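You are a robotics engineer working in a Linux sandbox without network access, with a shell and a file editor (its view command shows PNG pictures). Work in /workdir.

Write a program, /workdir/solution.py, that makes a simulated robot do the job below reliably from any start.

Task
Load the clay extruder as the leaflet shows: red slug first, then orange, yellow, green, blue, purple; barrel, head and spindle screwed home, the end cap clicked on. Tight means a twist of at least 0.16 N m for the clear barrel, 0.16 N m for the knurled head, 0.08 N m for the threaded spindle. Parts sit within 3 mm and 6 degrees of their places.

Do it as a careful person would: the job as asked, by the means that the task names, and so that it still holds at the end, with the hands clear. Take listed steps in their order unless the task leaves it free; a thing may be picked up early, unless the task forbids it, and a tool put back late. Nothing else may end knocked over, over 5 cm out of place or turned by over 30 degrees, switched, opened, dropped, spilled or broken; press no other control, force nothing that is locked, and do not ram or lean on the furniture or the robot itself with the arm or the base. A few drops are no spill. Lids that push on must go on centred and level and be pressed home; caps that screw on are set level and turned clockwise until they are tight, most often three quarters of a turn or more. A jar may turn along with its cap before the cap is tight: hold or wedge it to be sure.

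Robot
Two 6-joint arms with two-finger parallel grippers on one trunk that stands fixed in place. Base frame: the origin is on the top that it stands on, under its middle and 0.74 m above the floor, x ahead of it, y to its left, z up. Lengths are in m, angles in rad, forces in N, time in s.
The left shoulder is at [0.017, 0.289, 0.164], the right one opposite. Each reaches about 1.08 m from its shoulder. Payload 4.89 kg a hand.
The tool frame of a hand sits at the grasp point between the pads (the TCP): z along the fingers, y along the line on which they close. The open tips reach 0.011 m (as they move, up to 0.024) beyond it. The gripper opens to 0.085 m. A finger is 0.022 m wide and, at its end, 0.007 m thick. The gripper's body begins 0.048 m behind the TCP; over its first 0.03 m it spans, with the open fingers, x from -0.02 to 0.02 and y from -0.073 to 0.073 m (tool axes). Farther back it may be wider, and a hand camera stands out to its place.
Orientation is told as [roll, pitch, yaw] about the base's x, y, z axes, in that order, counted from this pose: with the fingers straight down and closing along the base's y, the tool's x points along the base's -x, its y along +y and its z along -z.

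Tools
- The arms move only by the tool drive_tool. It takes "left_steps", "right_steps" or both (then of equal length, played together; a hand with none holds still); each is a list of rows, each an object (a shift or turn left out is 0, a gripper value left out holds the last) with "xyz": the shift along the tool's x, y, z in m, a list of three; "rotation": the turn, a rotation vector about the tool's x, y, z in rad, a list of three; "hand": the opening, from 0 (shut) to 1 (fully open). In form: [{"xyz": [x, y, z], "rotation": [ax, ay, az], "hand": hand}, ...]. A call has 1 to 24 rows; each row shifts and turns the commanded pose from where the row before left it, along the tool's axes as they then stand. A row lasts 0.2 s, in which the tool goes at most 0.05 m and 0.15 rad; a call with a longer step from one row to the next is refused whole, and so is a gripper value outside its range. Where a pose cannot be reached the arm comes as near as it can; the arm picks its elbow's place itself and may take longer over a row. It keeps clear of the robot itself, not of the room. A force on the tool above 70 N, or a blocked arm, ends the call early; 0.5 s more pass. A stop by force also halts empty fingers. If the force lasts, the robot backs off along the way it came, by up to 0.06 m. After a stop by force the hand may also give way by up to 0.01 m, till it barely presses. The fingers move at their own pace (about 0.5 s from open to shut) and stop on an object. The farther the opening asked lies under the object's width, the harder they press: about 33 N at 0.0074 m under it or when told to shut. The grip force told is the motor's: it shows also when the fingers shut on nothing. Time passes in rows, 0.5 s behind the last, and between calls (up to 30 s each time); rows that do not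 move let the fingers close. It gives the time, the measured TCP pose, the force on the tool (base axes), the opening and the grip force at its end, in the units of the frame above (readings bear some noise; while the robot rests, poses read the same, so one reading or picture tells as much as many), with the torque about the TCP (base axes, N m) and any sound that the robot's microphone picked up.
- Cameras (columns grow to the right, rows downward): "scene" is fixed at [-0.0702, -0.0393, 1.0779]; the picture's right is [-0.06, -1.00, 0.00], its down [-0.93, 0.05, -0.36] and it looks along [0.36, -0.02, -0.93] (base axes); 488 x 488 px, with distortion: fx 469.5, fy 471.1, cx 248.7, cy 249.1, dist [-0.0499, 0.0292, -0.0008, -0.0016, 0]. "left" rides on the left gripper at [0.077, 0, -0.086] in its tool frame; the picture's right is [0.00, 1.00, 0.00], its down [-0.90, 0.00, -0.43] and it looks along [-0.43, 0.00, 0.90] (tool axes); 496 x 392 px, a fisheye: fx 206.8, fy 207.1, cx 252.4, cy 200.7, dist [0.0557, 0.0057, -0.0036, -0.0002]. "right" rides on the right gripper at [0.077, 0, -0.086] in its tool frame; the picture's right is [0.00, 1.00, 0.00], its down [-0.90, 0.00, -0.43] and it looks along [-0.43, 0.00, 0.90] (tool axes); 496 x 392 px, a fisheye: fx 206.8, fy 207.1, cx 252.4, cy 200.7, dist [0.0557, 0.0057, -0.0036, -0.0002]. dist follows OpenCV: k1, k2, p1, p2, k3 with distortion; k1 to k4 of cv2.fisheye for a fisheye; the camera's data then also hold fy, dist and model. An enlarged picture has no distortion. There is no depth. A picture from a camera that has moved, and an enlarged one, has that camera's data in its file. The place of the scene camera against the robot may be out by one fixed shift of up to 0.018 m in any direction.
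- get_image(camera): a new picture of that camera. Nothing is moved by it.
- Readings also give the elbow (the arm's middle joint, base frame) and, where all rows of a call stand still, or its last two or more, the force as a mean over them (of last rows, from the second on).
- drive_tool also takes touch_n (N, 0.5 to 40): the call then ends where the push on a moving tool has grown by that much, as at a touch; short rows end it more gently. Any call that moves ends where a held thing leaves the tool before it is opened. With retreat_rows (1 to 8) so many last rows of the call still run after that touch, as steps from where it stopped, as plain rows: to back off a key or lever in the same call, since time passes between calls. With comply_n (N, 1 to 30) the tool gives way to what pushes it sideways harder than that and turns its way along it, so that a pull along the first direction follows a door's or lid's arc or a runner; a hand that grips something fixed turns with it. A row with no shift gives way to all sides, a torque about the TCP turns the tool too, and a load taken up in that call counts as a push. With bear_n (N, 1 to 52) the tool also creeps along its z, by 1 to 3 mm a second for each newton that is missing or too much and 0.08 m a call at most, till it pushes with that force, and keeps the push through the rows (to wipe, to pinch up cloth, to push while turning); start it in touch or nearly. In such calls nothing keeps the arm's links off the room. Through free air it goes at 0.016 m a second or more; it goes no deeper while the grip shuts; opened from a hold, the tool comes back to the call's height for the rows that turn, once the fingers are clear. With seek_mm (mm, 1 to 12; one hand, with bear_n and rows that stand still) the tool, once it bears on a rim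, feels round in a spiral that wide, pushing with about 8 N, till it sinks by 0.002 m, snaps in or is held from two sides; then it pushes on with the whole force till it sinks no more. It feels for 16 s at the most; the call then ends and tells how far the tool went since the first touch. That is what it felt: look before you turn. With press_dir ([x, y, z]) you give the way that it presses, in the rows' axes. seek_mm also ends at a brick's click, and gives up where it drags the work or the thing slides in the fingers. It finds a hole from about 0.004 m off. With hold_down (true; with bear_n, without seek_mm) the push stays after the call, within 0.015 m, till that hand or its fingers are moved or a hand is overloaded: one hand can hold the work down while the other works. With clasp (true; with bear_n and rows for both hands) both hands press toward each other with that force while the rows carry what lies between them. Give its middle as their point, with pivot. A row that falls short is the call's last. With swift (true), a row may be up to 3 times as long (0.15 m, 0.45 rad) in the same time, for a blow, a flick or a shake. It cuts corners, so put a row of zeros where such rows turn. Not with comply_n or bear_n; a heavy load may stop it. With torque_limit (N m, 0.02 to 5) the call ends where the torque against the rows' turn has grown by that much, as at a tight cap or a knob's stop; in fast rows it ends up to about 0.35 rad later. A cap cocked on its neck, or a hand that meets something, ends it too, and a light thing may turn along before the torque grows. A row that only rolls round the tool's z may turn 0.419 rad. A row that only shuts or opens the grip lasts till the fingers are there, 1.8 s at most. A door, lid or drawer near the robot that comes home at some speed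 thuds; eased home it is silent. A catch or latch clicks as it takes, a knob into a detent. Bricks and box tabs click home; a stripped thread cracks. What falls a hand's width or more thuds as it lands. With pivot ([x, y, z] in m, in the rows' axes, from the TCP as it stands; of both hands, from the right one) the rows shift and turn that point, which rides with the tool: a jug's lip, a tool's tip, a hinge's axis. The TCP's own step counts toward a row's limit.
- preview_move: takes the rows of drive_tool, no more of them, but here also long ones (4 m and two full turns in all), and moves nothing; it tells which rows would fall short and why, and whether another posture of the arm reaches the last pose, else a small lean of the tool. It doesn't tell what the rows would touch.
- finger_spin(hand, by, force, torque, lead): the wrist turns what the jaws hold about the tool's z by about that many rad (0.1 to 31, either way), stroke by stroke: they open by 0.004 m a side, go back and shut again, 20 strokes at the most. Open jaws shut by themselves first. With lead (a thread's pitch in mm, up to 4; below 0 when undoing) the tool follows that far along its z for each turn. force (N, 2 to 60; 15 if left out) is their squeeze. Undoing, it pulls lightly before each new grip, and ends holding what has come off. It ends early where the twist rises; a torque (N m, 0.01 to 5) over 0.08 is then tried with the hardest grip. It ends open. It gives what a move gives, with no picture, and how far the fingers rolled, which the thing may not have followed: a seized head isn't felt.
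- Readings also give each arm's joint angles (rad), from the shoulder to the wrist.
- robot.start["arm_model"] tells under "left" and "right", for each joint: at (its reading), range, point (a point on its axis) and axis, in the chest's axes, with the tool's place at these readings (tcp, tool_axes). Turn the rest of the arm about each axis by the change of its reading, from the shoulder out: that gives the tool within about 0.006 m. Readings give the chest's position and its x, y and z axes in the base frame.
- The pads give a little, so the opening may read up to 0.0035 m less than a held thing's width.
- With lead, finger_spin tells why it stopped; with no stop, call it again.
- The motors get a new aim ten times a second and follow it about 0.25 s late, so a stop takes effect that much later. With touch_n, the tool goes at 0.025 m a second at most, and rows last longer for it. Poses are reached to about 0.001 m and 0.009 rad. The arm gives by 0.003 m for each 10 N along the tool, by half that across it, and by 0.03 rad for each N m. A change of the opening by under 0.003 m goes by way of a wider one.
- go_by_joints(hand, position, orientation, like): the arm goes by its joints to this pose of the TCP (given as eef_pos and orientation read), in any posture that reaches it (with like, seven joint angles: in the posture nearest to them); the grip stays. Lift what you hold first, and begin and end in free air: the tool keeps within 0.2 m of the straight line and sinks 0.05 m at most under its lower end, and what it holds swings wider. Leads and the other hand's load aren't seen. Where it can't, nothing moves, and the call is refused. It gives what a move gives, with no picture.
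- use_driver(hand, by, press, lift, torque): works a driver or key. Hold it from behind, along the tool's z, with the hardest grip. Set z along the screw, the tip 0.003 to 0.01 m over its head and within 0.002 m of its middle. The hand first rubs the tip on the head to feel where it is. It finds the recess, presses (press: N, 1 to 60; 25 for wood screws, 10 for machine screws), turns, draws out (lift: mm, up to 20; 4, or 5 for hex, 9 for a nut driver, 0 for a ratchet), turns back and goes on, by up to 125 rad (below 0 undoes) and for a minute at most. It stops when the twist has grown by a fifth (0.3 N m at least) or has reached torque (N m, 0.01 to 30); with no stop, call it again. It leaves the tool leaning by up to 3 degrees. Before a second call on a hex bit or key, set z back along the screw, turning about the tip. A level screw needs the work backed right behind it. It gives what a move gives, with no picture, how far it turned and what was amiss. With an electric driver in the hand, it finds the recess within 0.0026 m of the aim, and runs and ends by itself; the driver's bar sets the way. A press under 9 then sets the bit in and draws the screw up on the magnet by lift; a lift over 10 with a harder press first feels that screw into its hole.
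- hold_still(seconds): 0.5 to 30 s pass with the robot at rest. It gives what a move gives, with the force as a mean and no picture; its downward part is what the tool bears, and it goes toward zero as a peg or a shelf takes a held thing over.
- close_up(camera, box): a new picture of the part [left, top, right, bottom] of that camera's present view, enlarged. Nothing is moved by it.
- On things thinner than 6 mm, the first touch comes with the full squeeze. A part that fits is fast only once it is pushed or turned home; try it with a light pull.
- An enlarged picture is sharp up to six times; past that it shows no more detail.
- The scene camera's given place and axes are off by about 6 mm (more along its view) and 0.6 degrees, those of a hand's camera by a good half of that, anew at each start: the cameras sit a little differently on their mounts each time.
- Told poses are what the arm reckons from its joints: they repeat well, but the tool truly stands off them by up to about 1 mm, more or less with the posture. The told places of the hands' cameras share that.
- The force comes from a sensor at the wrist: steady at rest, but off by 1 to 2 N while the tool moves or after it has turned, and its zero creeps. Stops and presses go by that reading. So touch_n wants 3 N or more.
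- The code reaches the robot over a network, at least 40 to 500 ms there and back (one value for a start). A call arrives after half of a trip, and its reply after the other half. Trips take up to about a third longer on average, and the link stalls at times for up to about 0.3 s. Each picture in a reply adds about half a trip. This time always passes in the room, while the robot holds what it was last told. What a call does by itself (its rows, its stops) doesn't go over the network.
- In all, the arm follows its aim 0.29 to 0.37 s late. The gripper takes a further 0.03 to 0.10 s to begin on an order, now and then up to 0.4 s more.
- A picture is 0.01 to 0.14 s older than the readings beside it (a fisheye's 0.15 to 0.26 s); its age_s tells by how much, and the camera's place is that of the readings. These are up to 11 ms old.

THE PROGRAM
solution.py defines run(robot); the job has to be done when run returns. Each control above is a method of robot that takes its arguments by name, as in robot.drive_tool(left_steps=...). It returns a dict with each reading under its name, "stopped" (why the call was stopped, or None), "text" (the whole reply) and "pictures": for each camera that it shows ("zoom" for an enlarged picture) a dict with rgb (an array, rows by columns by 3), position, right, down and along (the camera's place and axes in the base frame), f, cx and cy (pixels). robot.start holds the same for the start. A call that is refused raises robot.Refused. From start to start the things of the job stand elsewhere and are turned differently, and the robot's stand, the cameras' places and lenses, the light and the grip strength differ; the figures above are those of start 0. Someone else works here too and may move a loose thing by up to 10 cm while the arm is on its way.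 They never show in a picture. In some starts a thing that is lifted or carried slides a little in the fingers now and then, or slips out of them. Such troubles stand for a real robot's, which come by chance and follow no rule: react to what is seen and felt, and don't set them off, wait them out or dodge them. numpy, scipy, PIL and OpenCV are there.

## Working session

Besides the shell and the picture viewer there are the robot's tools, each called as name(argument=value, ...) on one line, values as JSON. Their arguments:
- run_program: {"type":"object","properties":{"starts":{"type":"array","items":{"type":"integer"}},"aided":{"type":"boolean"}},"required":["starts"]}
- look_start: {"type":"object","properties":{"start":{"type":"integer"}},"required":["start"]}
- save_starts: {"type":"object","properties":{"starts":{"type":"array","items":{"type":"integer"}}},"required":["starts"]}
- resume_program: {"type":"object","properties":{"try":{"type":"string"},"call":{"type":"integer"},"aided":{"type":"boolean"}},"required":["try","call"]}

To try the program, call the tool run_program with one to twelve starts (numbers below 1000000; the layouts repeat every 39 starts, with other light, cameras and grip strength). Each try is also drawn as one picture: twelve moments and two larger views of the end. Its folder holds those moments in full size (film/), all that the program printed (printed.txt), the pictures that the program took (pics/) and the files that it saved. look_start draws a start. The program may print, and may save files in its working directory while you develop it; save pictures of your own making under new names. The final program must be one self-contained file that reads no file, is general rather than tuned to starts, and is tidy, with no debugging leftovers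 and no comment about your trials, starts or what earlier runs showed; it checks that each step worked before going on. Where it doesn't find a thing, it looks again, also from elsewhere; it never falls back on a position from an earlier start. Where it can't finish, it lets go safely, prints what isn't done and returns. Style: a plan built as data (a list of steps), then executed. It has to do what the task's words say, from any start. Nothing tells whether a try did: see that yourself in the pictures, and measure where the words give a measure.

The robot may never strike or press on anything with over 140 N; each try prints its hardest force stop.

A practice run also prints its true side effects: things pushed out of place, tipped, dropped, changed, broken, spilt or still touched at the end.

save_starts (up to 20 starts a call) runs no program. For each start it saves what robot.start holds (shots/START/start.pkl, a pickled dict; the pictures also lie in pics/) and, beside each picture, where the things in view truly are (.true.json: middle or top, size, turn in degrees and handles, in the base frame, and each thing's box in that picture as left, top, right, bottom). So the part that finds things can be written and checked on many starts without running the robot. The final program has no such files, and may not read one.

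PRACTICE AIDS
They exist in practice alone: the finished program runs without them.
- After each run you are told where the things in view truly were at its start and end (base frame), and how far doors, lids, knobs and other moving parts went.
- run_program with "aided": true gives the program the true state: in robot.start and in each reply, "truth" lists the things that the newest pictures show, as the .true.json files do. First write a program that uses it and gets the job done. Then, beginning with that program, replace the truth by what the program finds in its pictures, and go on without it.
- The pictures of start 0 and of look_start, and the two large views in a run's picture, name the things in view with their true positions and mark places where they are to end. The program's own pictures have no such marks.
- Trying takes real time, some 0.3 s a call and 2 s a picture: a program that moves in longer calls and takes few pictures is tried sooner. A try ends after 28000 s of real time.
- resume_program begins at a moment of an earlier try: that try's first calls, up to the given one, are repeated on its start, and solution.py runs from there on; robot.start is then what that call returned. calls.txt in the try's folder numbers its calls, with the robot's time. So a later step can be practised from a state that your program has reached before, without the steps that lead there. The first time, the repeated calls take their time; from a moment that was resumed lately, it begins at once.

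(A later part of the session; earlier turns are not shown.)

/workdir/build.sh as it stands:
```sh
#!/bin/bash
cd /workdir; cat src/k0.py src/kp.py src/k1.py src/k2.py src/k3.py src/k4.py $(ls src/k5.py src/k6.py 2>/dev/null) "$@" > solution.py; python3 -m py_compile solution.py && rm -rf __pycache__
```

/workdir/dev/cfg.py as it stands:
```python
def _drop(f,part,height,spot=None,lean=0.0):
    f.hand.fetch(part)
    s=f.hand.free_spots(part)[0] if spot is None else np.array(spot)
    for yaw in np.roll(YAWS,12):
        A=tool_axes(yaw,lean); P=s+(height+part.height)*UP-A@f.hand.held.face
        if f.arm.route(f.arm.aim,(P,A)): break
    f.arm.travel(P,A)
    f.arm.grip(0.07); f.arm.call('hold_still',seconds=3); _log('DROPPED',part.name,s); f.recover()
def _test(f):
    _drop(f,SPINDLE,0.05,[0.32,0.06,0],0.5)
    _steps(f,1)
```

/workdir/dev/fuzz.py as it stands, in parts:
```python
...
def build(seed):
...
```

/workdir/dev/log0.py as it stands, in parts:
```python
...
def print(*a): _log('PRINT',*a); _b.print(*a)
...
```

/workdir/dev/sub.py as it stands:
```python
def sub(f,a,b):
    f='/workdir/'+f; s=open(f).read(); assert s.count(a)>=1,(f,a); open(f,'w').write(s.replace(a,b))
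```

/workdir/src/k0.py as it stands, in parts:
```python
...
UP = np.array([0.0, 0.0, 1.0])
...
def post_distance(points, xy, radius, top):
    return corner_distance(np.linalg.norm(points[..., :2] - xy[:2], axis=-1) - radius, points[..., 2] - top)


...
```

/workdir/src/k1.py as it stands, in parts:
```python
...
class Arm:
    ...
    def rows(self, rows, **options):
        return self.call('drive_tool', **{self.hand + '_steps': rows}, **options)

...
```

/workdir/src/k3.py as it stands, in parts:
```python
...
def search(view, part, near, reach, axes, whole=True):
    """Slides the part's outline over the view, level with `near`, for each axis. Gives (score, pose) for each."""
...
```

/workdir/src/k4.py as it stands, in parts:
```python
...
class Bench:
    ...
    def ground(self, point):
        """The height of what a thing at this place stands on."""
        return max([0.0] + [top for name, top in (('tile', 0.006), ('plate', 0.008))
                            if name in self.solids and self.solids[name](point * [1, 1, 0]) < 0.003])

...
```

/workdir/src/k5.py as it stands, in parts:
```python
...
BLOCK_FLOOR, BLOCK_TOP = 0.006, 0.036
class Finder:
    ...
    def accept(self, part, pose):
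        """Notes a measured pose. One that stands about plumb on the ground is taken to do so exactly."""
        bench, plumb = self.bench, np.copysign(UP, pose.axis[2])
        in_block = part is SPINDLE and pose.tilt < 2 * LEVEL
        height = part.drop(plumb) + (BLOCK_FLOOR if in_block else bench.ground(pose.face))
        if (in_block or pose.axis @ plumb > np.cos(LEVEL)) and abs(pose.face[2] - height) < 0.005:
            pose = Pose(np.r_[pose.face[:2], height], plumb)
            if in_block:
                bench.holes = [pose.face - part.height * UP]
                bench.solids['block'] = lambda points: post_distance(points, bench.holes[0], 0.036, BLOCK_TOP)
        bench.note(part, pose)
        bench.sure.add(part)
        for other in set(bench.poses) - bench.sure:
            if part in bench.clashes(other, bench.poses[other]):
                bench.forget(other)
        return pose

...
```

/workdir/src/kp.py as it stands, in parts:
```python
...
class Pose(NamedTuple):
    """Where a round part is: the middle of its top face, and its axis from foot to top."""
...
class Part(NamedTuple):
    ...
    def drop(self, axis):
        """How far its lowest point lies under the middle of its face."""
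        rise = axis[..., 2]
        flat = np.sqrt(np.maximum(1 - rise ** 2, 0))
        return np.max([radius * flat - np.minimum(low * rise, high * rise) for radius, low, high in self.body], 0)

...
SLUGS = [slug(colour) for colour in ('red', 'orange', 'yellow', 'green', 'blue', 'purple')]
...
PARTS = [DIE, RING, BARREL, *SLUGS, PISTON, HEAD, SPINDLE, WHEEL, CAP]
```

```bash
cd /workdir && head -5 runs/051_start30/calls.txt; grep -n finger_spin runs/051_start30/calls.txt; sed -n '545,600p' runs/051_start30/calls.txt | tr '\n' ';'; cat dev/resume.py
```

```text
1 0.1 s get_image
2 1.2 s drive_tool
3 2.6 s drive_tool
4 5.5 s drive_tool
5 10.9 s drive_tool
296:296 501.5 s finger_spin
532:532 862.2 s finger_spin
533:533 883.4 s finger_spin
583:583 1005.2 s finger_spin
584:584 1023.9 s finger_spin
545 896.0 s close_up;546 897.4 s drive_tool;547 900.0 s drive_tool;548 901.1 s drive_tool;549 903.2 s drive_tool;550 904.1 s drive_tool;551 905.3 s drive_tool;552 907.0 s drive_tool;553 908.7 s drive_tool;554 909.8 s hold_still;555 909.9 s close_up;556 911.6 s drive_tool;557 912.7 s hold_still;558 912.8 s close_up;559 917.5 s drive_tool;560 918.6 s hold_still;561 918.7 s close_up;562 920.6 s drive_tool;563 921.7 s hold_still;564 921.8 s close_up;565 923.5 s drive_tool;566 924.6 s hold_still;567 924.6 s close_up;568 925.7 s drive_tool;569 927.2 s drive_tool;570 928.2 s hold_still;571 928.3 s close_up;572 929.6 s drive_tool;573 932.3 s drive_tool;574 933.4 s drive_tool;575 935.0 s drive_tool;576 936.5 s drive_tool;577 938.3 s drive_tool;578 939.8 s drive_tool;579 940.6 s drive_tool;580 941.5 s drive_tool;581 942.4 s drive_tool;582 944.7 s drive_tool;583 1005.2 s finger_spin;584 1023.9 s finger_spin;585 1024.8 s drive_tool;586 1026.2 s drive_tool;587 1027.5 s drive_tool;588 1029.6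 s drive_tool;589 1031.7 s drive_tool;590 1032.7 s hold_still;591 1032.8 s close_up;592 1034.6 s drive_tool;593 1035.7 s hold_still;594 1035.7 s close_up;595 1037.2 s drive_tool;596 1039.3 s drive_tool;597 1040.3 s hold_still;598 1040.4 s close_up;599 1042.7 s drive_tool;600 1044.2 s drive_tool;
# dev: resume driver. RUN, CALL and optional hook set by dev/cfg.py
import glob as _glob, pickle as _pk
def _restore(robot):
    st=_pk.load(open('/workdir/tmp/state.pkl','rb'))
    f=Fitter(robot); b=f.bench
    f.idle.follow=lambda q:True; sh=f.arm.shift; f.arm.shift=f.idle.shift=lambda *a,**k:True; f.park(None); f.arm.shift=sh
    f.eye.mount,f.eye.cast,b.socket=st['mount'],st['cast'],st['socket']
    b.overview=[(View(p,told,st['mount'],st['cast']),spot) for (p,told),spot in zip(st['overview'],SURVEY_SPOTS)]
    b.find_fixtures(); BY={p.name:p for p in PARTS}
    for n,face in st['poses'].items(): f.finder.accept(BY[n],Pose(np.array(face),UP))
    b.hole=st['hole']; b.solids['block']=lambda points: post_distance(points,b.hole,0.036,BLOCK_TOP)
    f.done=[s for s in LEAFLET if str(s) in st['done']]
    if f.done and HEAD in [s.part for s in f.done]: f.done=LEAFLET[:LEAFLET.index(f.done[-1])+1]
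    for s in f.done: b.note(s.part,Pose(f.on_axis(s.home),UP))
    return f
def run(robot):
    global _AIDED
    _AIDED=True
    f=_restore(_Spy(robot)); _log('prepared',f.bench.socket,f.eye.mount,{})
    _test(f)
def _steps(f,count=99):
    for step in [s for s in LEAFLET if s not in f.done][:count]:
        if not f.attempt(step): print('gave up',step); return
```

```bash
cd /workdir; sed -n '533,546p' runs/051_start30/calls.txt | tr '\n' ';'; cat > solution.py <<'EOF'
def run(robot):
    print(robot.start['text'])
    print([(t['name'], t['centre'], t['tilt']) for t in robot.start.get('truth', []) if 'spindle' in t['name'] or 'block' in t['name']])
EOF
```

```text
533 883.4 s finger_spin;534 884.8 s drive_tool;535 886.5 s drive_tool;536 888.6 s drive_tool;537 889.6 s hold_still;538 889.7 s close_up;539 891.5 s drive_tool;540 892.5 s hold_still;541 892.6 s close_up;542 893.9 s drive_tool;543 894.9 s drive_tool;544 896.0 s hold_still;545 896.0 s close_up;546 897.4 s drive_tool;
```

resume_program(try="051_start30", call=550, aided=true)

```text
start 30: the program ran to its end; ended at 904 s after 0 calls; force stops 1, the hardest at 70 N; side effects: none; picture: runs/053_start30/film.png
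truly, at the start (base frame, m): brass die middle [0.242, 0.075, 0.006], turned -134.0 degrees; seal ring middle [0.29, 0.214, 0.004], turned 113.0 degrees; red clay slug middle [0.106, -0.151, 0.006], turned 148.0 degrees; orange clay slug middle [0.116, 0.019, 0.006], turned 78.0 degrees; yellow clay slug middle [0.321, -0.072, 0.011], turned 12.0 degrees; green clay slug middle [0.265, -0.278, 0.012], turned 148.0 degrees; blue clay slug middle [0.362, -0.131, 0.006], turned -31.0 degrees; purple clay slug middle [0.357, -0.025, 0.006], turned -49.0 degrees; white piston middle [0.25, 0.017, 0.008], turned -136.0 degrees; hand wheel middle [0.416, -0.232, 0.006], turned 66.0 degrees; clear barrel middle [0.267, 0.152, 0.056], turned 125.0 degrees; knurled head middle [0.383, 0.209, 0.011], turned -56.0 degrees; threaded spindle middle [0.328, -0.226, 0.058], turned -109.0 degrees; teal end cap middle [0.042, 0.102, 0.008], turned -88.0 degrees; extruder leaflet middle [0.569, -0.079, 0.133], turned -89.0 degrees
truly, at the end (base frame, m): brass die middle [0.26, -0.1, 0.065], turned -162.0 degrees; seal ring middle [0.26, -0.101, 0.066], turned 98.0 degrees; red clay slug middle [0.261, -0.1, 0.076], turned 142.0 degrees; orange clay slug middle [0.259, -0.1, 0.088], turned 87.0 degrees; yellow clay slug middle [0.26, -0.1, 0.1], turned 35.0 degrees; green clay slug middle [0.26, -0.101, 0.112], turned 176.0 degrees; blue clay slug middle [0.259, -0.1, 0.124], turned -18.0 degrees; purple clay slug middle [0.26, -0.1, 0.136], turned -52.0 degrees; white piston middle [0.26, -0.1, 0.15], turned -148.0 degrees; hand wheel middle [0.416, -0.232, 0.006], turned 66.0 degrees; clear barrel middle [0.26, -0.1, 0.108], turned 115.0 degrees; knurled head middle [0.26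, -0.1, 0.164], turned -64.0 degrees; threaded spindle middle [0.327, -0.225, 0.058], turned -102.0 degrees; teal end cap middle [0.099, 0.12, 0.008], turned -88.0 degrees; drilled pine block middle [0.327, -0.226, 0.018], turned -109.0 degrees; white glazed tile middle [0.219, -0.315, 0.003], turned -88.0 degrees
t: 904.1
left_eef_pos: [-0.3037, 0.7429, 0.3933]
left_orientation: [-0.002, 0.004, 2.695]
left_wrist_force: [5.6, 0.5, 0.4]
left_mean force: [5.56, 0.45, 0.47]
left_torque: [-0.36, 0.96, 0.19]
left_opening: 0.0851
left_grip_force: 0.1
left_joint angles: [-2.695, -0.049, 0.0, 1.497, 1.445, 1.569, 0.0]
left_elbow: [0.082, 0.4172, 0.5893]
right_eef_pos: [0.3285, -0.2257, 0.1511]
right_orientation: [-0.002, 0.0, 0.521]
right_wrist_force: [0.0, 0.0, 0.1]
right_mean force: [-0.03, 0.01, -0.25]
right_torque: [0.01, 0.01, -0.02]
right_opening: 0.0
right_grip_force: 24.0
right_joint angles: [0.213, -0.363, 0.0, 2.377, 2.014, 1.573, -0.307]
right_elbow: [-0.0889, -0.4449, 0.561]
right joints allow a turn about the tool's z of: [3.316, -2.618]
chest position: [0.0001, 0.0, 0.1641]
chest axes: [[1.0, 0.0, 0.0], [0.0, 1.0, 0.0], [0.0, 0.0, 1.0]]
stops so far: 1, the hardest at 70 N
[('threaded spindle', [0.327, -0.225, 0.058], 0), ('drilled pine block', [0.327, -0.226, 0.018], 0)]
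```

```bash
cd /workdir && cat > solution.py <<'EOF'
def run(robot):
    print(' | '.join(l for l in robot.start['text'].split('\n') if not l.startswith(('left_','chest','right_joint','right_elbow'))))
EOF
```

```text
(no output)
```

resume_program(try="051_start30", call=549, aided=true)

```text
start 30: the program ran to its end; ended at 903 s after 0 calls; force stops 1, the hardest at 70 N; side effects: none; picture: runs/054_start30/film.png
truly, at the start (base frame, m): brass die middle [0.242, 0.075, 0.006], turned -134.0 degrees; seal ring middle [0.29, 0.214, 0.004], turned 113.0 degrees; red clay slug middle [0.106, -0.151, 0.006], turned 148.0 degrees; orange clay slug middle [0.116, 0.019, 0.006], turned 78.0 degrees; yellow clay slug middle [0.321, -0.072, 0.011], turned 12.0 degrees; green clay slug middle [0.265, -0.278, 0.012], turned 148.0 degrees; blue clay slug middle [0.362, -0.131, 0.006], turned -31.0 degrees; purple clay slug middle [0.357, -0.025, 0.006], turned -49.0 degrees; white piston middle [0.25, 0.017, 0.008], turned -136.0 degrees; hand wheel middle [0.416, -0.232, 0.006], turned 66.0 degrees; clear barrel middle [0.267, 0.152, 0.056], turned 125.0 degrees; knurled head middle [0.383, 0.209, 0.011], turned -56.0 degrees; threaded spindle middle [0.328, -0.226, 0.058], turned -109.0 degrees; teal end cap middle [0.042, 0.102, 0.008], turned -88.0 degrees; extruder leaflet middle [0.569, -0.079, 0.133], turned -89.0 degrees
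truly, at the end (base frame, m): brass die middle [0.26, -0.1, 0.065], turned -162.0 degrees; seal ring middle [0.26, -0.101, 0.066], turned 98.0 degrees; red clay slug middle [0.261, -0.1, 0.076], turned 142.0 degrees; orange clay slug middle [0.259, -0.1, 0.088], turned 87.0 degrees; yellow clay slug middle [0.26, -0.1, 0.1], turned 35.0 degrees; green clay slug middle [0.26, -0.101, 0.112], turned 176.0 degrees; blue clay slug middle [0.259, -0.1, 0.124], turned -18.0 degrees; purple clay slug middle [0.26, -0.1, 0.136], turned -52.0 degrees; white piston middle [0.26, -0.1, 0.15], turned -148.0 degrees; hand wheel middle [0.416, -0.232, 0.006], turned 66.0 degrees; clear barrel middle [0.26, -0.1, 0.108], turned 115.0 degrees; knurled head middle [0.26, -0.1, 0.164], turned -64.0 degrees; threaded spindle middle [0.327, -0.225, 0.058], turned -102.0 degrees; teal end cap middle [0.099, 0.12, 0.008], turned -88.0 degrees; drilled pine block middle [0.327, -0.226, 0.018], turned -109.0 degrees; white glazed tile middle [0.219, -0.315, 0.003], turned -88.0 degrees
t: 903.2 | right_eef_pos: [0.3284, -0.2255, 0.1514] | right_orientation: [-0.002, 0.0, 0.52] | right_wrist_force: [-0.1, 0.0, -0.6] | right_torque: [0.01, 0.0, -0.02] | right_opening: 0.0 | right_grip_force: 24.3 | right joints allow a turn about the tool's z of: [3.316, -2.618] | stops so far: 1, the hardest at 70 N | stopped in row 5 (right hand): the held thing left the tool; the commanded pose is now the measured one
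```

```bash
cd /workdir; python3 - <<'EOF'
L=[l.split() for l in open('runs/051_start30/calls.txt')]
out='';p=0
for n,t,_,k in L[:300]:
    c={'drive_tool':'d','hold_still':'h','close_up':'C','finger_spin':'S','get_image':'g'}[k]
    if c=='C': out+='[C%s] '%n
    elif c!='h': out+='%s%.1f '%(c if c!='d' else '',float(t)-p)
    p=float(t)
print(out)
EOF
cat runs/051_start30/printed.txt; grep -n "PRINT\|DONE\|picked\|set down\|MOVED" runs/052_start30/log.txt | cut -c1-150 | head -40
```

```text
g0.1 1.1 1.4 2.9 5.4 1.1 2.0 2.1 [C10] 2.3 [C13] 2.9 [C16] 2.1 [C19] 2.8 [C22] 2.1 [C25] 5.9 [C28] 2.3 [C31] 3.9 [C34] 2.1 [C37] 5.8 1.3 [C41] 2.1 [C44] 28.2 [C47] 1.8 [C50] 4.6 [C53] 1.9 [C56] 3.6 [C59] 1.8 5.5 2.4 1.3 [C65] 1.5 1.8 [C69] 2.3 0.9 0.9 1.2 1.1 1.6 3.1 3.6 1.1 1.6 3.0 [C82] 1.9 [C85] 3.7 2.0 [C89] 2.3 0.9 0.9 0.8 1.3 1.0 1.3 2.7 2.4 [C100] 1.8 [C103] 3.9 5.7 0.9 [C108] 2.4 0.8 1.3 1.0 1.7 2.9 0.9 0.8 0.9 3.2 1.2 1.7 1.3 1.8 [C124] 1.6 0.9 [C128] 1.1 1.0 [C132] 2.4 0.8 1.3 1.1 1.6 2.5 0.9 3.5 1.1 1.7 2.0 3.8 [C146] 2.0 [C149] 1.2 2.5 [C153] 2.2 0.9 1.4 1.1 1.7 2.2 0.8 0.9 0.9 3.6 1.1 1.7 1.6 2.1 0.8 [C170] 1.8 0.8 [C174] 1.6 1.1 [C178] 2.3 0.9 0.8 1.0 1.2 1.1 1.6 2.1 0.9 1.0 1.7 1.8 [C192] 2.6 [C195] 3.0 [C198] 2.4 [C201] 2.6 [C204] 1.8 [C207] 5.6 [C210] 2.4 [C213] 1.8 [C216] 1.1 3.2 [C220] 2.4 0.8 1.3 1.1 1.6 1.5 1.5 0.8 0.9 0.8 2.2 1.1 1.4 1.7 [C236] 2.3 [C239] 2.1 2.6 1.3 [C244] 1.8 [C247] 1.2 1.0 [C251] 2.3 0.9 0.8 0.9 1.3 1.6 1.7 1.4 2.9 0.8 1.5 0.8 0.9 0.8 2.5 1.1 1.4 1.7 [C271] 2.4 [C274] 3.0 [C277] 1.8 [C280] 1.0 1.0 [C284] 1.4 0.9 0.9 0.8 2.5 1.0 1.7 2.5 1.4 0.9 2.8 S71.6 0.8 1.9 2.0 1.2 
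make room for the yellow slug: the fingers missed the yellow slug
seat the die: it slipped out of the fingers
screw on the spindle: it slipped out of the fingers
The extruder is loaded.
1:  14.2 DONE park call 7 cpu 1
3:  64.9 DONE explore call 44 cpu 26
5:  91.0 DONE find the barrel call 50 cpu 26
7:  99.6 DONE find the spindle call 56 cpu 27
8:  99.6 DONE make room for the red slug call 56 cpu 28
11: 128.0   picked orange slug call 73 square False held [0.0021 0.     0.0171] lean -0.349 op 0.0212 F [0.2, -0.4, -0.4]
14: 138.1   set down call 78 [ 0.1587 -0.069   0.0764]
15: 138.1 DONE make room for the orange slug call 78 cpu 30
18: 157.1 PRINT make room for the yellow slug: the fingers missed the yellow slug
19: 165.0    MOVED yellow clay slug [0.321, -0.072, 0.011] -> [0.323, -0.067, 0.01] 33
22: 185.9   picked yellow slug call 109 square False held [ 0.0007 -0.      0.0182] lean -0.002 op 0.0212 F [0.0, -0.3, -0.5]
25: 197.7   set down call 116 [ 0.4203 -0.14    0.082 ]
26: 197.7 DONE make room for the yellow slug call 116 cpu 39
29: 217.7   picked green slug call 135 square True held [0.0007 0.     0.0188] lean -0.004 op 0.0212 F [-0.3, 0.6, -0.4]
32: 227.6   set down call 140 [ 0.3398 -0.3201  0.0816]
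33: 227.6 DONE make room for the green slug call 140 cpu 42
34: 227.6 DONE make room for the blue slug call 140 cpu 42
35: 227.6 DONE make room for the purple slug call 140 cpu 42
36: 227.6 DONE make room for the piston call 140 cpu 42
37: 227.6 DONE make room for the head call 140 cpu 42
38: 227.6 DONE make room for the hand wheel call 140 cpu 42
41: 250.9   picked end cap call 157 square False held [-0.0002 -0.      0.0145] lean 0.345 op 0.0177 F [-0.4, 0.3, -0.4]
44: 259.4   set down call 161 [0.1194 0.1303 0.0761]
45: 259.4 DONE make room for the end cap call 161 cpu 45
48: 279.3   picked die call 178 square True held [0.0002 0.     0.0177] lean -0.007 op 0.0216 F [-0.3, 0.1, -0.7]
52: 294.8 DONE seat the die call 190 cpu 47
55: 316.0   picked seal ring call 206 square True held [-0.0006  0.      0.0185] lean 0.000 op 0.0283 F [0.2, 0.0, -0.4]
59: 335.3 DONE seat the seal ring call 220 cpu 49
62: 352.8   picked barrel call 234 square True held [-0.0003 -0.     -0.0047] lean -0.000 op 0.0288 F [0.2, -0.3, -0.7]
66: 434.7 DONE screw on the barrel call 242 cpu 50
69: 453.0   picked red slug call 257 square True held [-0.0004 -0.      0.0192] lean 0.006 op 0.0212 F [0.7, -0.4, -0.8]
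74: 471.7 DONE load the red slug call 272 cpu 52
77: 495.2   picked orange slug call 290 square True held [0.0003 0.     0.018 ] lean 0.003 op 0.0212 F [-0.2, -0.2, -0.7]
81: 512.6 DONE load the orange slug call 303 cpu 54
84: 529.7   picked yellow slug call 318 square True held [-0.0002  0.      0.0182] lean 0.002 op 0.0212 F [0.2, 0.0, -0.4]
86: 533.1 PRINT load the yellow slug: it slipped out of the fingers
92: 594.2   picked yellow slug call 364 square True held [-0.0002  0.      0.0188] lean 0.002 op 0.0212 F [0.4, -0.3, -0.5]
96: 610.1 DONE load the yellow slug call 376 cpu 62
99: 632.8   picked green slug call 395 square True held [ 0.0001 -0.      0.0185] lean 0.000 op 0.0212 F [-0.3, -0.2, -0.1]
103: 651.6 DONE load the green slug call 410 cpu 64
```

```bash
cd /workdir && sed -n 16,25p runs/052_start30/log.txt | cut -c1-300
```

```text
 144.9   examine yellow slug pic 22 q 0.90 [ 0.3249 -0.0723  0.0175] err [-0.1 -0.2  2.1] tilt 42/45 z [-0.002, 0.024]
 152.3   glance yellow slug pic 23 q 0.83 moved [ 1.7 -0.4 -1.1] before err [-0.1 -0.2  2.1] tilt 42/45 z [-0.002, 0.024] | after err [2.  0.1 2.1] tilt 4
 157.1 PRINT make room for the yellow slug: the fingers missed the yellow slug
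 165.0    MOVED yellow clay slug [0.321, -0.072, 0.011] -> [0.323, -0.067, 0.01] 33
 168.0   examine yellow slug pic 25 q 0.92 [ 0.326  -0.0674  0.0163] err [-0.2 -0.2  1.2] tilt 32/33 z [-0.002, 0.022]
 178.6   glance yellow slug pic 26 q 0.94 moved [-0.4 -0.5 -0.4] before err [-0.2 -0.2  1.2] tilt 32/33 z [-0.002, 0.022] | after err [ 0.5 -0.4  1.2] til
 185.9   picked yellow slug call 109 square False held [ 0.0007 -0.      0.0182] lean -0.002 op 0.0212 F [0.0, -0.3, -0.5]
 195.0    call 114 drive_tool [ 0.4205 -0.1399  0.0319] F [-0.1, 0.8, 1.1] op 0.0212 stopped in row 14 : TOUCH; 
 195.0   lowered call 114 face-rests 1.7 xy [ 0.  -0.2]
 197.7   set down call 116 [ 0.4203 -0.14    0.082 ]
```

resume_program(try="051_start30", call=95, aided=true)

```text
start 30: the program ran to its end; ended at 166 s after 0 calls; force stops 1, the hardest at 70 N; side effects: slug yellow is still touched; picture: runs/055_start30/film.png
truly, at the start (base frame, m): brass die middle [0.242, 0.075, 0.006], turned -134.0 degrees; seal ring middle [0.29, 0.214, 0.004], turned 113.0 degrees; red clay slug middle [0.106, -0.151, 0.006], turned 148.0 degrees; orange clay slug middle [0.116, 0.019, 0.006], turned 78.0 degrees; yellow clay slug middle [0.321, -0.072, 0.011], turned 12.0 degrees; green clay slug middle [0.265, -0.278, 0.012], turned 148.0 degrees; blue clay slug middle [0.362, -0.131, 0.006], turned -31.0 degrees; purple clay slug middle [0.357, -0.025, 0.006], turned -49.0 degrees; white piston middle [0.25, 0.017, 0.008], turned -136.0 degrees; hand wheel middle [0.416, -0.232, 0.006], turned 66.0 degrees; clear barrel middle [0.267, 0.152, 0.056], turned 125.0 degrees; knurled head middle [0.383, 0.209, 0.011], turned -56.0 degrees; threaded spindle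 middle [0.328, -0.226, 0.058], turned -109.0 degrees; teal end cap middle [0.042, 0.102, 0.008], turned -88.0 degrees; extruder leaflet middle [0.569, -0.079, 0.133], turned -89.0 degrees
truly, at the end (base frame, m): brass die middle [0.242, 0.075, 0.006], turned -134.0 degrees; seal ring middle [0.29, 0.214, 0.004], turned 113.0 degrees; red clay slug middle [0.106, -0.151, 0.006], turned 148.0 degrees; orange clay slug middle [0.141, -0.08, 0.006], turned 108.0 degrees; yellow clay slug middle [0.323, -0.066, 0.01], turned 14.0 degrees; green clay slug middle [0.265, -0.278, 0.012], turned 148.0 degrees; blue clay slug middle [0.362, -0.131, 0.006], turned -31.0 degrees; purple clay slug middle [0.357, -0.025, 0.006], turned -49.0 degrees; white piston middle [0.25, 0.017, 0.008], turned -136.0 degrees; hand wheel middle [0.416, -0.232, 0.006], turned 66.0 degrees; clear barrel middle [0.267, 0.152, 0.056], turned 125.0 degrees; knurled head middle [0.383, 0.209, 0.011], turned -56.0 degrees; threaded spindle middle [0.328, -0.226, 0.058], turned -109.0 degrees; teal end cap middle [0.042, 0.102, 0.008], turned -88.0 degrees; drilled pine block middle [0.328, -0.226, 0.018], turned -109.0 degrees; extruder leaflet middle [0.569, -0.079, 0.133], turned -89.0 degrees
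t: 166.3 | right_eef_pos: [0.3395, -0.0716, 0.0348] | right_orientation: [0.0, -0.557, 3.123] | right_wrist_force: [-0.1, 0.3, 0.5] | right_mean force: [2.29, 0.17, 5.26] | right_torque: [-0.03, -0.02, 0.03] | right_opening: 0.0 | right_grip_force: 23.2 | right joints allow a turn about the tool's z of: [5.76, -0.175] | stops so far: 1, the hardest at 70 N | stopped in row 1 (right hand): the force on the tool passed its limit at 70 N (the readings are from after the stop); the commanded pose is now the measured one
```

```bash
cd /workdir && ./build.sh && cat > dev/zerr.py <<'EOF'
import glob,re,sys,numpy as np
exec(open('/workdir/src/k0.py').read()); exec(open('/workdir/src/kp.py').read())
BY={p.name:p for p in PARTS}; rows=[]; up=[]
for f in sorted(glob.glob('/workdir/runs/0[45]*_start*/log.txt')):
    L=open(f).read().split('\n')
    for i,l in enumerate(L):
        m=re.search(r'examine (.+?) pic \d+ q (\S+) \[(.*?)\] err \[(.*?)\] tilt (\d+)/(\d+) z \[(.*?),',l)
        if not m or float(m[2])<0.6: continue
        p=BY[m[1]]; face=np.array(m[3].split(),float); err=np.array(m[4].split(),float); t,tt=int(m[5]),int(m[6])
        if np.abs(err).max()>8: continue
        if min(t,180-t)<9: up.append(err[2]); continue
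        ax=np.array([np.sin(np.radians(t)),0,np.cos(np.radians(t))]); low=1000*(face[2]-p.drop(ax))
        nxt=next((x for x in L[i+1:i+8] if 'picked' in x or 'PRINT' in x),'')
        rows.append((f.split('/')[-2],p.name,t,tt,err,low,low-err[2],'ok' if 'picked' in nxt else nxt.split(':')[-1][:40]))
print('upright z err mean %.2f sd %.2f n %d'%(np.mean(up),np.std(up),len(up)),np.percentile(up,[1,10,50,90,99]))
e=np.array([r[4][2] for r in rows]); print('tilted z err mean %.2f sd %.2f n %d'%(e.mean(),e.std(),len(e)),np.percentile(e,[1,10,50,90,99]))
import collections; print(collections.Counter(r[-1] for r in rows))
for r in rows:
    if r[-1]!='ok' or (min(r[2],180-r[2])<75 and len(sys.argv)>1): print('%-13s %-12s %3d/%3d %-18s low %5.1f true-low %5.1f %s'%r)
tl=np.array([r[6] for r in rows]); print(np.histogram(tl,np.arange(-3,12.1,1)))
EOF
python3 dev/zerr.py
```

```text
upright z err mean 0.39 sd 1.16 n 818 [-2.4 -1.2  0.5  1.8  2.7]
tilted z err mean 0.48 sd 1.85 n 49 [-6.16  -1.74   0.8    2.1    2.912]
Counter({'ok': 32, ' the red slug is no longer where it was': 5, ' the fingers missed the die': 3, ' the barrel is no longer where it was': 2, ' the die is no longer where it was': 1, ' the fingers missed the green slug': 1, ' 168.9 PRINT INJECT red slug call 77 at ': 1, '': 1, ' the spindle is no longer where it was': 1, ' no way to grip the spindle': 1, ' the fingers missed the yellow slug': 1})
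047_start11   die           76/ 72 [-0.8  0.7 -1.1]   low  54.1 true-low  55.2  the die is no longer where it was
047_start11   die           73/ 72 [-0.8  0.5  0. ]   low  55.1 true-low  55.1  the fingers missed the die
047_start11   die           73/ 72 [-1.   0.2  0.5]   low  55.6 true-low  55.1  the fingers missed the die
047_start11   die           66/ 65 [-0.6 -0.3 -0.1]   low  55.8 true-low  55.9  the fingers missed the die
047_start48   green slug    25/ 30 [-0.5 -0.3  2.2]   low   2.3 true-low   0.1  the fingers missed the green slug
047_start58   red slug      56/118 [ 0.3 -0.6  2.6]   low 151.5 true-low 148.9  the red slug is no longer where it was
047_start58   red slug      57/118 [ 0.1 -0.5  1.8]   low 150.7 true-low 148.9  the red slug is no longer where it was
047_start58   red slug      57/118 [ 0.3 -0.4  1.7]   low 150.7 true-low 149.0  the red slug is no longer where it was
047_start58   red slug      57/118 [ 0.  -0.5  2.1]   low 151.0 true-low 148.9  the red slug is no longer where it was
047_start58   red slug      57/118 [ 0.2 -0.5  2. ]   low 150.9 true-low 148.9  the red slug is no longer where it was
048_start1    red slug      21/ 23 [0.2 0.1 0.6]      low   0.2 true-low  -0.4  168.9 PRINT INJECT red slug call 77 at 
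048_start2    barrel        88/ 93 [ 0.3 -6.9 -5.9]   low -10.0 true-low  -4.1  the barrel is no longer where it was
048_start2    barrel        96/ 93 [ 0.5 -3.6 -2.7]   low  -5.6 true-low  -2.9  the barrel is no longer where it was
048_start8    barrel        93/ 93 [-6.9 -7.2  1.8]   low   1.1 true-low  -0.7 
048_start9    spindle       94/124 [ 0.8 -0.1 -6.4]   low  12.2 true-low  18.6  the spindle is no longer where it was
048_start9    spindle       83/ 91 [ 1.  -0.5 -0.1]   low   0.3 true-low   0.4  no way to grip the spindle
052_start30   yellow slug   42/ 45 [-0.1 -0.2  2.1]   low   1.6 true-low  -0.5  the fingers missed the yellow slug
(array([ 3,  1, 22,  4,  0,  1,  0,  0,  0,  0,  0,  0,  0,  0,  0]), array([-3., -2., -1.,  0.,  1.,  2.,  3.,  4.,  5.,  6.,  7.,  8.,  9.,
       10., 11., 12.]))
```

```bash
cd /workdir && python3 - <<'EOF'
import sys; sys.path.insert(0,'dev')
from sub import sub
sub('src/k5.py','''        """Notes a measured pose. One that stands about plumb on the ground is taken to do so exactly."""''','''        """Notes a measured pose. One that about touches the ground, or stands plumb on it, is taken to do so."""''')
sub('src/k5.py','''                bench.solids['block'] = lambda points: post_distance(points, bench.holes[0], 0.036, BLOCK_TOP)
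''','''                bench.solids['block'] = lambda points: post_distance(points, bench.holes[0], 0.036, BLOCK_TOP)
        elif not part.slender:
            gap = min(pose.face[2] - part.drop(pose.axis) - [0.0, bench.ground(pose.face)], key=abs)
            if abs(gap) < 0.0035:
                pose = Pose(pose.face - gap * UP, pose.axis)
''')
EOF
./build.sh dev/log0.py && awk 'length>120{print FILENAME": "FNR": "length}' src/*.py; python3 - <<'EOF'
import sys; sys.argv=['x']
exec(open('/workdir/dev/fuzz.py').read().split("if __name__")[0])
f,rob=build(0)
ax=np.array([np.sin(.73),0,np.cos(.73)])
for z in (0.0175,0.0135,0.021,0.16): print(z,f.finder.accept(SLUGS[2],Pose(np.array([0.4,-0.45,z]),ax)))
EOF
```

```text
0.0175 Pose(face=array([ 0.4  , -0.45 ,  0.016]), axis=array([0.667, 0.   , 0.745]))
0.0135 Pose(face=array([ 0.4  , -0.45 ,  0.016]), axis=array([0.667, 0.   , 0.745]))
0.021 Pose(face=array([ 0.4  , -0.45 ,  0.021]), axis=array([0.667, 0.   , 0.745]))
0.16 Pose(face=array([ 0.4 , -0.45,  0.16]), axis=array([0.667, 0.   , 0.745]))
```

run_program(starts=[30,48,69,274,284,74], aided=true)

```text
start 30: the program ran to its end; ended at 1016 s after 586 calls; force stops 0; side effects: none; picture: runs/056_start30/film.png
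truly, at the start (base frame, m): brass die middle [0.242, 0.075, 0.006], turned -134.0 degrees; seal ring middle [0.29, 0.214, 0.004], turned 113.0 degrees; red clay slug middle [0.106, -0.151, 0.006], turned 148.0 degrees; orange clay slug middle [0.116, 0.019, 0.006], turned 78.0 degrees; yellow clay slug middle [0.321, -0.072, 0.011], turned 12.0 degrees; green clay slug middle [0.265, -0.278, 0.012], turned 148.0 degrees; blue clay slug middle [0.362, -0.131, 0.006], turned -31.0 degrees; purple clay slug middle [0.357, -0.025, 0.006], turned -49.0 degrees; white piston middle [0.25, 0.017, 0.008], turned -136.0 degrees; hand wheel middle [0.416, -0.232, 0.006], turned 66.0 degrees; clear barrel middle [0.267, 0.152, 0.056], turned 125.0 degrees; knurled head middle [0.383, 0.209, 0.011], turned -56.0 degrees; threaded spindle middle [0.328, -0.226, 0.058], turned -109.0 degrees; teal end cap middle [0.042, 0.102, 0.008], turned -88.0 degrees; extruder leaflet middle [0.569, -0.079, 0.133], turned -89.0 degrees
truly, at the end (base frame, m): brass die middle [0.26, -0.1, 0.065], turned -144.0 degrees; seal ring middle [0.26, -0.1, 0.066], turned 98.0 degrees; yellow clay slug middle [0.259, -0.1, 0.1], turned 26.0 degrees; green clay slug middle [0.259, -0.1, 0.112], turned -180.0 degrees; blue clay slug middle [0.259, -0.1, 0.124], turned -22.0 degrees; purple clay slug middle [0.259, -0.1, 0.136], turned -52.0 degrees; white piston middle [0.26, -0.1, 0.15], turned -144.0 degrees; hand wheel middle [0.26, -0.1, 0.25], turned 96.0 degrees; clear barrel middle [0.26, -0.1, 0.108], turned 112.0 degrees; knurled head middle [0.26, -0.1, 0.164], turned -65.0 degrees; threaded spindle middle [0.26, -0.1, 0.213], turned -76.0 degrees; teal end cap middle [0.26, -0.1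, 0.264], turned -117.0 degrees; drilled pine block middle [0.328, -0.226, 0.018], turned -109.0 degrees; extruder leaflet middle [0.569, -0.079, 0.133], turned -89.0 degrees; white glazed tile middle [0.219, -0.315, 0.003], turned -88.0 degrees; gear cover middle [0.23, 0.33, 0.013], turned -90.0 degrees
seat the die: the fingers missed the die
seat the die: it slipped out of the fingers
The extruder is loaded.

start 48: the program ran to its end; ended at 1315 s after 584 calls; force stops 0; side effects: none; picture: runs/056_start48/film.png
truly, at the start (base frame, m): brass die middle [0.487, -0.215, 0.006], turned -69.0 degrees; seal ring middle [0.268, 0.116, 0.004], turned 164.0 degrees; red clay slug middle [0.442, -0.106, 0.006], turned 1.0 degrees; orange clay slug middle [0.264, -0.062, 0.011], turned 99.0 degrees; yellow clay slug middle [0.437, -0.4, 0.006], turned -46.0 degrees; green clay slug middle [0.343, -0.37, 0.01], turned 131.0 degrees; blue clay slug middle [0.103, -0.225, 0.006], turned -23.0 degrees; purple clay slug middle [0.255, -0.136, 0.006], turned 60.0 degrees; white piston middle [0.469, -0.044, 0.008], turned 151.0 degrees; hand wheel middle [0.412, -0.32, 0.006], turned 73.0 degrees; clear barrel middle [0.186, -0.02, 0.056], turned -130.0 degrees; knurled head middle [0.337, -0.008, 0.011], turned 42.0 degrees; threaded spindle middle [0.39, -0.209, 0.058], turned -97.0 degrees; teal end cap middle [0.128, 0.206, 0.008], turned 53.0 degrees; extruder leaflet middle [0.623, -0.13, 0.133], turned -91.0 degrees; drilled pine block middle [0.39, -0.209, 0.018], turned -97.0 degrees
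truly, at the end (base frame, m): brass die middle [0.31, -0.1, 0.065], turned -39.0 degrees; seal ring middle [0.31, -0.1, 0.066], turned 136.0 degrees; red clay slug middle [0.31, -0.101, 0.076], turned 14.0 degrees; orange clay slug middle [0.309, -0.1, 0.088], turned 65.0 degrees; yellow clay slug middle [0.31, -0.101, 0.1], turned -2.0 degrees; green clay slug middle [0.309, -0.1, 0.112], turned -178.0 degrees; blue clay slug middle [0.31, -0.101, 0.124], turned -31.0 degrees; purple clay slug middle [0.31, -0.101, 0.136], turned 41.0 degrees; white piston middle [0.31, -0.1, 0.15], turned 150.0 degrees; hand wheel middle [0.31, -0.1, 0.25], turned 118.0 degrees; clear barrel middle [0.31, -0.1, 0.108], turned -145.0 degrees; knurled head middle [0.31, -0.1, 0.164], turned 25.0 degrees; threaded spindle middle [0.31, -0.1, 0.213], turned -78.0 degrees; teal end cap middle [0.31, -0.1, 0.264], turned 8.0 degrees; drilled pine block middle [0.39, -0.209, 0.018], turned -97.0 degrees; extruder leaflet middle [0.623, -0.13, 0.133], turned -91.0 degrees
The extruder is loaded.

start 69: the program ran to its end; ended at 1150 s after 599 calls; force stops 0; side effects: none; picture: runs/056_start69/film.png
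truly, at the start (base frame, m): brass die middle [0.242, 0.075, 0.006], turned -134.0 degrees; seal ring middle [0.29, 0.214, 0.004], turned 113.0 degrees; red clay slug middle [0.106, -0.151, 0.006], turned 148.0 degrees; orange clay slug middle [0.116, 0.019, 0.006], turned 78.0 degrees; yellow clay slug middle [0.321, -0.072, 0.011], turned 12.0 degrees; green clay slug middle [0.265, -0.278, 0.012], turned 148.0 degrees; blue clay slug middle [0.362, -0.131, 0.006], turned -31.0 degrees; purple clay slug middle [0.357, -0.025, 0.006], turned -49.0 degrees; white piston middle [0.25, 0.017, 0.008], turned -136.0 degrees; hand wheel middle [0.416, -0.232, 0.006], turned 66.0 degrees; clear barrel middle [0.267, 0.152, 0.056], turned 125.0 degrees; knurled head middle [0.383, 0.209, 0.011], turned -56.0 degrees; threaded spindle middle [0.328, -0.226, 0.058], turned -109.0 degrees; extruder leaflet middle [0.569, -0.079, 0.133], turned -89.0 degrees; drilled pine block middle [0.328, -0.226, 0.018], turned -109.0 degrees
truly, at the end (base frame, m): brass die middle [0.26, -0.1, 0.065], turned -149.0 degrees; seal ring middle [0.26, -0.1, 0.066], turned 98.0 degrees; orange clay slug middle [0.26, -0.099, 0.088], turned 95.0 degrees; yellow clay slug middle [0.26, -0.099, 0.1], turned 21.0 degrees; green clay slug middle [0.26, -0.101, 0.112], turned -177.0 degrees; blue clay slug middle [0.259, -0.099, 0.124], turned -17.0 degrees; purple clay slug middle [0.26, -0.1, 0.136], turned -52.0 degrees; white piston middle [0.26, -0.1, 0.15], turned -152.0 degrees; hand wheel middle [0.26, -0.099, 0.25], turned 96.0 degrees; clear barrel middle [0.26, -0.1, 0.108], turned 110.0 degrees; knurled head middle [0.26, -0.1, 0.164], turned -78.0 degrees; threaded spindle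 middle [0.26, -0.1, 0.213], turned -77.0 degrees; teal end cap middle [0.26, -0.1, 0.264], turned -117.0 degrees; drilled pine block middle [0.328, -0.226, 0.018], turned -109.0 degrees; extruder leaflet middle [0.569, -0.079, 0.133], turned -89.0 degrees; white glazed tile middle [0.219, -0.315, 0.003], turned -88.0 degrees
The extruder is loaded.

start 274: the program ran to its end; ended at 1084 s after 587 calls; force stops 0; side effects: none; picture: runs/056_start274/film.png
truly, at the start (base frame, m): brass die middle [0.364, 0.114, 0.006], turned 26.0 degrees; seal ring middle [0.377, -0.01, 0.004], turned 129.0 degrees; red clay slug middle [0.152, -0.298, 0.009], turned 87.0 degrees; orange clay slug middle [0.253, -0.436, 0.006], turned 64.0 degrees; yellow clay slug middle [0.125, -0.152, 0.006], turned 129.0 degrees; green clay slug middle [0.518, -0.289, 0.006], turned 54.0 degrees; blue clay slug middle [0.145, -0.089, 0.006], turned -102.0 degrees; purple clay slug middle [0.396, -0.076, 0.006], turned 83.0 degrees; white piston middle [0.377, 0.228, 0.008], turned 106.0 degrees; hand wheel middle [0.422, -0.172, 0.006], turned -80.0 degrees; clear barrel middle [0.034, -0.129, 0.056], turned -43.0 degrees; knurled head middle [0.202, 0.084, 0.011], turned 71.0 degrees; threaded spindle middle [0.331, -0.24, 0.058], turned -105.0 degrees; teal end cap middle [0.081, 0.098, 0.008], turned -154.0 degrees; extruder leaflet middle [0.572, -0.043, 0.133], turned -91.0 degrees; drilled pine block middle [0.331, -0.24, 0.018], turned -105.0 degrees
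truly, at the end (base frame, m): brass die middle [0.26, -0.05, 0.065], turned 26.0 degrees; seal ring middle [0.259, -0.049, 0.066], turned 129.0 degrees; red clay slug middle [0.261, -0.05, 0.076], turned 62.0 degrees; orange clay slug middle [0.26, -0.051, 0.088], turned 153.0 degrees; purple clay slug middle [0.259, -0.05, 0.136], turned 102.0 degrees; white piston middle [0.26, -0.05, 0.15], turned 95.0 degrees; hand wheel middle [0.26, -0.049, 0.25], turned -49.0 degrees; clear barrel middle [0.26, -0.05, 0.108], turned -72.0 degrees; knurled head middle [0.26, -0.05, 0.164], turned 55.0 degrees; threaded spindle middle [0.26, -0.05, 0.213], turned -72.0 degrees; teal end cap middle [0.26, -0.05, 0.264], turned 177.0 degrees; extruder leaflet middle [0.572, -0.043, 0.133], turned -91.0 degrees; drilled pine block middle [0.331, -0.24, 0.018], turned -105.0 degrees; white glazed tile middle [0.219, -0.271, 0.003], turned -94.0 degrees
The extruder is loaded.

start 284: the program ran to its end; ended at 956 s after 523 calls; force stops 0; side effects: none; picture: runs/056_start284/film.png
truly, at the start (base frame, m): brass die middle [0.294, 0.191, 0.006], turned -118.0 degrees; seal ring middle [0.206, -0.108, 0.004], turned -117.0 degrees; red clay slug middle [0.258, -0.129, 0.011], turned 89.0 degrees; orange clay slug middle [0.433, -0.34, 0.006], turned 103.0 degrees; yellow clay slug middle [0.375, 0.034, 0.006], turned -11.0 degrees; green clay slug middle [0.132, -0.17, 0.006], turned -32.0 degrees; blue clay slug middle [0.431, -0.122, 0.006], turned -72.0 degrees; purple clay slug middle [0.392, -0.167, 0.006], turned -69.0 degrees; white piston middle [0.116, -0.079, 0.008], turned -49.0 degrees; hand wheel middle [0.451, -0.454, 0.006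], turned -139.0 degrees; clear barrel middle [0.411, 0.169, 0.056], turned -178.0 degrees; knurled head middle [0.06, 0.093, 0.011], turned 5.0 degrees; threaded spindle middle [0.409, -0.243, 0.058], turned -103.0 degrees; teal end cap middle [0.298, 0.247, 0.008], turned -130.0 degrees; extruder leaflet middle [0.594, -0.076, 0.133], turned -92.0 degrees; drilled pine block middle [0.409, -0.243, 0.018], turned -103.0 degrees
truly, at the end (base frame, m): brass die middle [0.31, -0.1, 0.065], turned -149.0 degrees; seal ring middle [0.31, -0.1, 0.066], turned -132.0 degrees; red clay slug middle [0.311, -0.1, 0.076], turned -148.0 degrees; orange clay slug middle [0.309, -0.1, 0.088], turned 147.0 degrees; yellow clay slug middle [0.31, -0.099, 0.1], turned -17.0 degrees; blue clay slug middle [0.311, -0.1, 0.124], turned -55.0 degrees; purple clay slug middle [0.31, -0.1, 0.136], turned -56.0 degrees; hand wheel middle [0.31, -0.1, 0.25], turned -81.0 degrees; clear barrel middle [0.31, -0.1, 0.108], turned 168.0 degrees; knurled head middle [0.31, -0.1, 0.164], turned -43.0 degrees; threaded spindle middle [0.31, -0.1, 0.213], turned -73.0 degrees; teal end cap middle [0.31, -0.1, 0.264], turned -160.0 degrees; drilled pine block middle [0.409, -0.243, 0.018], turned -103.0 degrees; white glazed tile middle [0.28, -0.3, 0.003], turned -90.0 degrees; extruder leaflet middle [0.594, -0.076, 0.133], turned -92.0 degrees
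The extruder is loaded.

start 74: the program ran to its end; ended at 1161 s after 594 calls; force stops 0; side effects: none; picture: runs/056_start74/film.png
truly, at the start (base frame, m): brass die middle [0.131, 0.245, 0.006], turned -152.0 degrees; seal ring middle [0.25, 0.21, 0.004], turned -120.0 degrees; red clay slug middle [0.504, -0.239, 0.006], turned -154.0 degrees; orange clay slug middle [0.275, 0.064, 0.006], turned 142.0 degrees; yellow clay slug middle [0.235, -0.365, 0.006], turned 98.0 degrees; green clay slug middle [0.308, -0.273, 0.009], turned -105.0 degrees; blue clay slug middle [0.375, -0.321, 0.006], turned -100.0 degrees; purple clay slug middle [0.023, -0.09, 0.006], turned -133.0 degrees; white piston middle [0.22, 0.102, 0.008], turned 119.0 degrees; hand wheel middle [0.362, -0.015, 0.006], turned 39.0 degrees; clear barrel middle [0.077, 0.153, 0.056], turned -162.0 degrees; knurled head middle [0.161, 0.026, 0.011], turned -10.0 degrees; threaded spindle middle [0.346, -0.193, 0.058], turned -92.0 degrees; teal end cap middle [0.166, -0.127, 0.008], turned -9.0 degrees; extruder leaflet middle [0.527, 0.027, 0.133], turned -94.0 degrees; drilled pine block middle [0.346, -0.193, 0.018], turned -92.0 degrees
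truly, at the end (base frame, m): seal ring middle [0.259, -0.05, 0.066], turned -135.0 degrees; orange clay slug middle [0.26, -0.049, 0.088], turned 131.0 degrees; yellow clay slug middle [0.261, -0.05, 0.1], turned 165.0 degrees; green clay slug middle [0.26, -0.051, 0.112], turned -45.0 degrees; blue clay slug middle [0.259, -0.05, 0.124], turned -62.0 degrees; white piston middle [0.26, -0.05, 0.15], turned 103.0 degrees; hand wheel middle [0.26, -0.05, 0.25], turned 46.0 degrees; clear barrel middle [0.26, -0.05, 0.108], turned 172.0 degrees; knurled head middle [0.26, -0.05, 0.164], turned -21.0 degrees; threaded spindle middle [0.26, -0.05, 0.213], turned -60.0 degrees; teal end cap middle [0.26, -0.05, 0.264], turned -12.0 degrees; drilled pine block middle [0.346, -0.193, 0.018], turned -92.0 degrees; extruder leaflet middle [0.527, 0.027, 0.133], turned -94.0 degrees; white glazed tile middle [0.243, -0.239, 0.003], turned -91.0 degrees
make room for the hand wheel: the fingers missed the hand wheel
load the green slug: it slipped out of the fingers
The extruder is loaded.
```

```bash
cd /workdir; python3 dev/zerr.py all | grep "^056" | cut -c1-110; for s in 30 74; do grep -h -B3 -A3 "fingers missed" runs/056_start$s/log.txt | cut -c1-190; echo; done
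```

```text
056_start274  red slug      19/ 23 [0.1 0.6 0.6]      low   0.4 true-low  -0.2 ok
056_start30   yellow slug   42/ 45 [-0.1 -0.1  1.6]   low   1.2 true-low  -0.4 ok
056_start48   orange slug   36/ 40 [ 0.  -1.   0.9]   low   0.8 true-low  -0.1 ok
056_start48   green slug    25/ 30 [-0.7 -0.2  1.8]   low   2.0 true-low   0.2 ok
056_start69   yellow slug   42/ 45 [-0.4 -0.1  1.1]   low   0.6 true-low  -0.5 ok
056_start74   green slug    19/ 23 [ 0.  -0.4  0.7]   low   0.6 true-low  -0.1 ok
 219.6 DONE make room for the end cap call 139 cpu 30
 228.8   examine die pic 31 q 0.89 [0.2427 0.0744 0.0111] err [ 0.8 -0.7 -0.4] tilt 0/0 z [0.0, 0.011]
 232.5   glance die pic 32 q 0.93 moved [ 0.1  0.1 -0. ] before err [ 0.7 -0.6 -0.5] tilt 0/0 z [0.0, 0.011] | after err [ 0.6 -0.6 -0.5] til
 239.1 PRINT seat the die: the fingers missed the die
 246.4    MOVED brass die [0.242, 0.075, 0.006] -> [0.178, 0.005, 0.006] 0
 250.1   examine die pic 34 q 0.01 [0.2449 0.0685 0.0502] err [61.4 63.5 44.2] tilt 90/0 z [0.0, 0.011]
 261.9   examine die pic 37 q 0.91 [0.178  0.0047 0.0104] err [ 0.1 -0.3 -1.1] tilt 0/0 z [0.0, 0.011]

 175.6 DONE make room for the head call 95 cpu 28
 186.9   examine hand wheel pic 25 q 0.73 [ 0.3616 -0.0144  0.0116] err [-0.4  0.5 -0.4] tilt 0/0 z [0.0, 0.012]
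 191.9   glance hand wheel pic 26 q 0.73 moved [-0.2 -0.1  0. ] before err [-0.4  0.6  0. ] tilt 0/0 z [0.0, 0.012] | after err [-0.2  0.7 -0. ] til
 199.8 PRINT make room for the hand wheel: the fingers missed the hand wheel
 207.1    MOVED hand wheel [0.362, -0.015, 0.006] -> [0.369, 0.042, 0.006] 0
 210.5   examine hand wheel pic 28 q 0.06 [ 0.3659 -0.0117  0.0531] err [ -8.8 -51.7  47.1] tilt 89/0 z [0.0, 0.012]
 224.3   examine hand wheel pic 31 q 0.69 [0.3692 0.0421 0.012 ] err [ 0.2  0.1 -0. ] tilt 0/0 z [0.0, 0.012]
```

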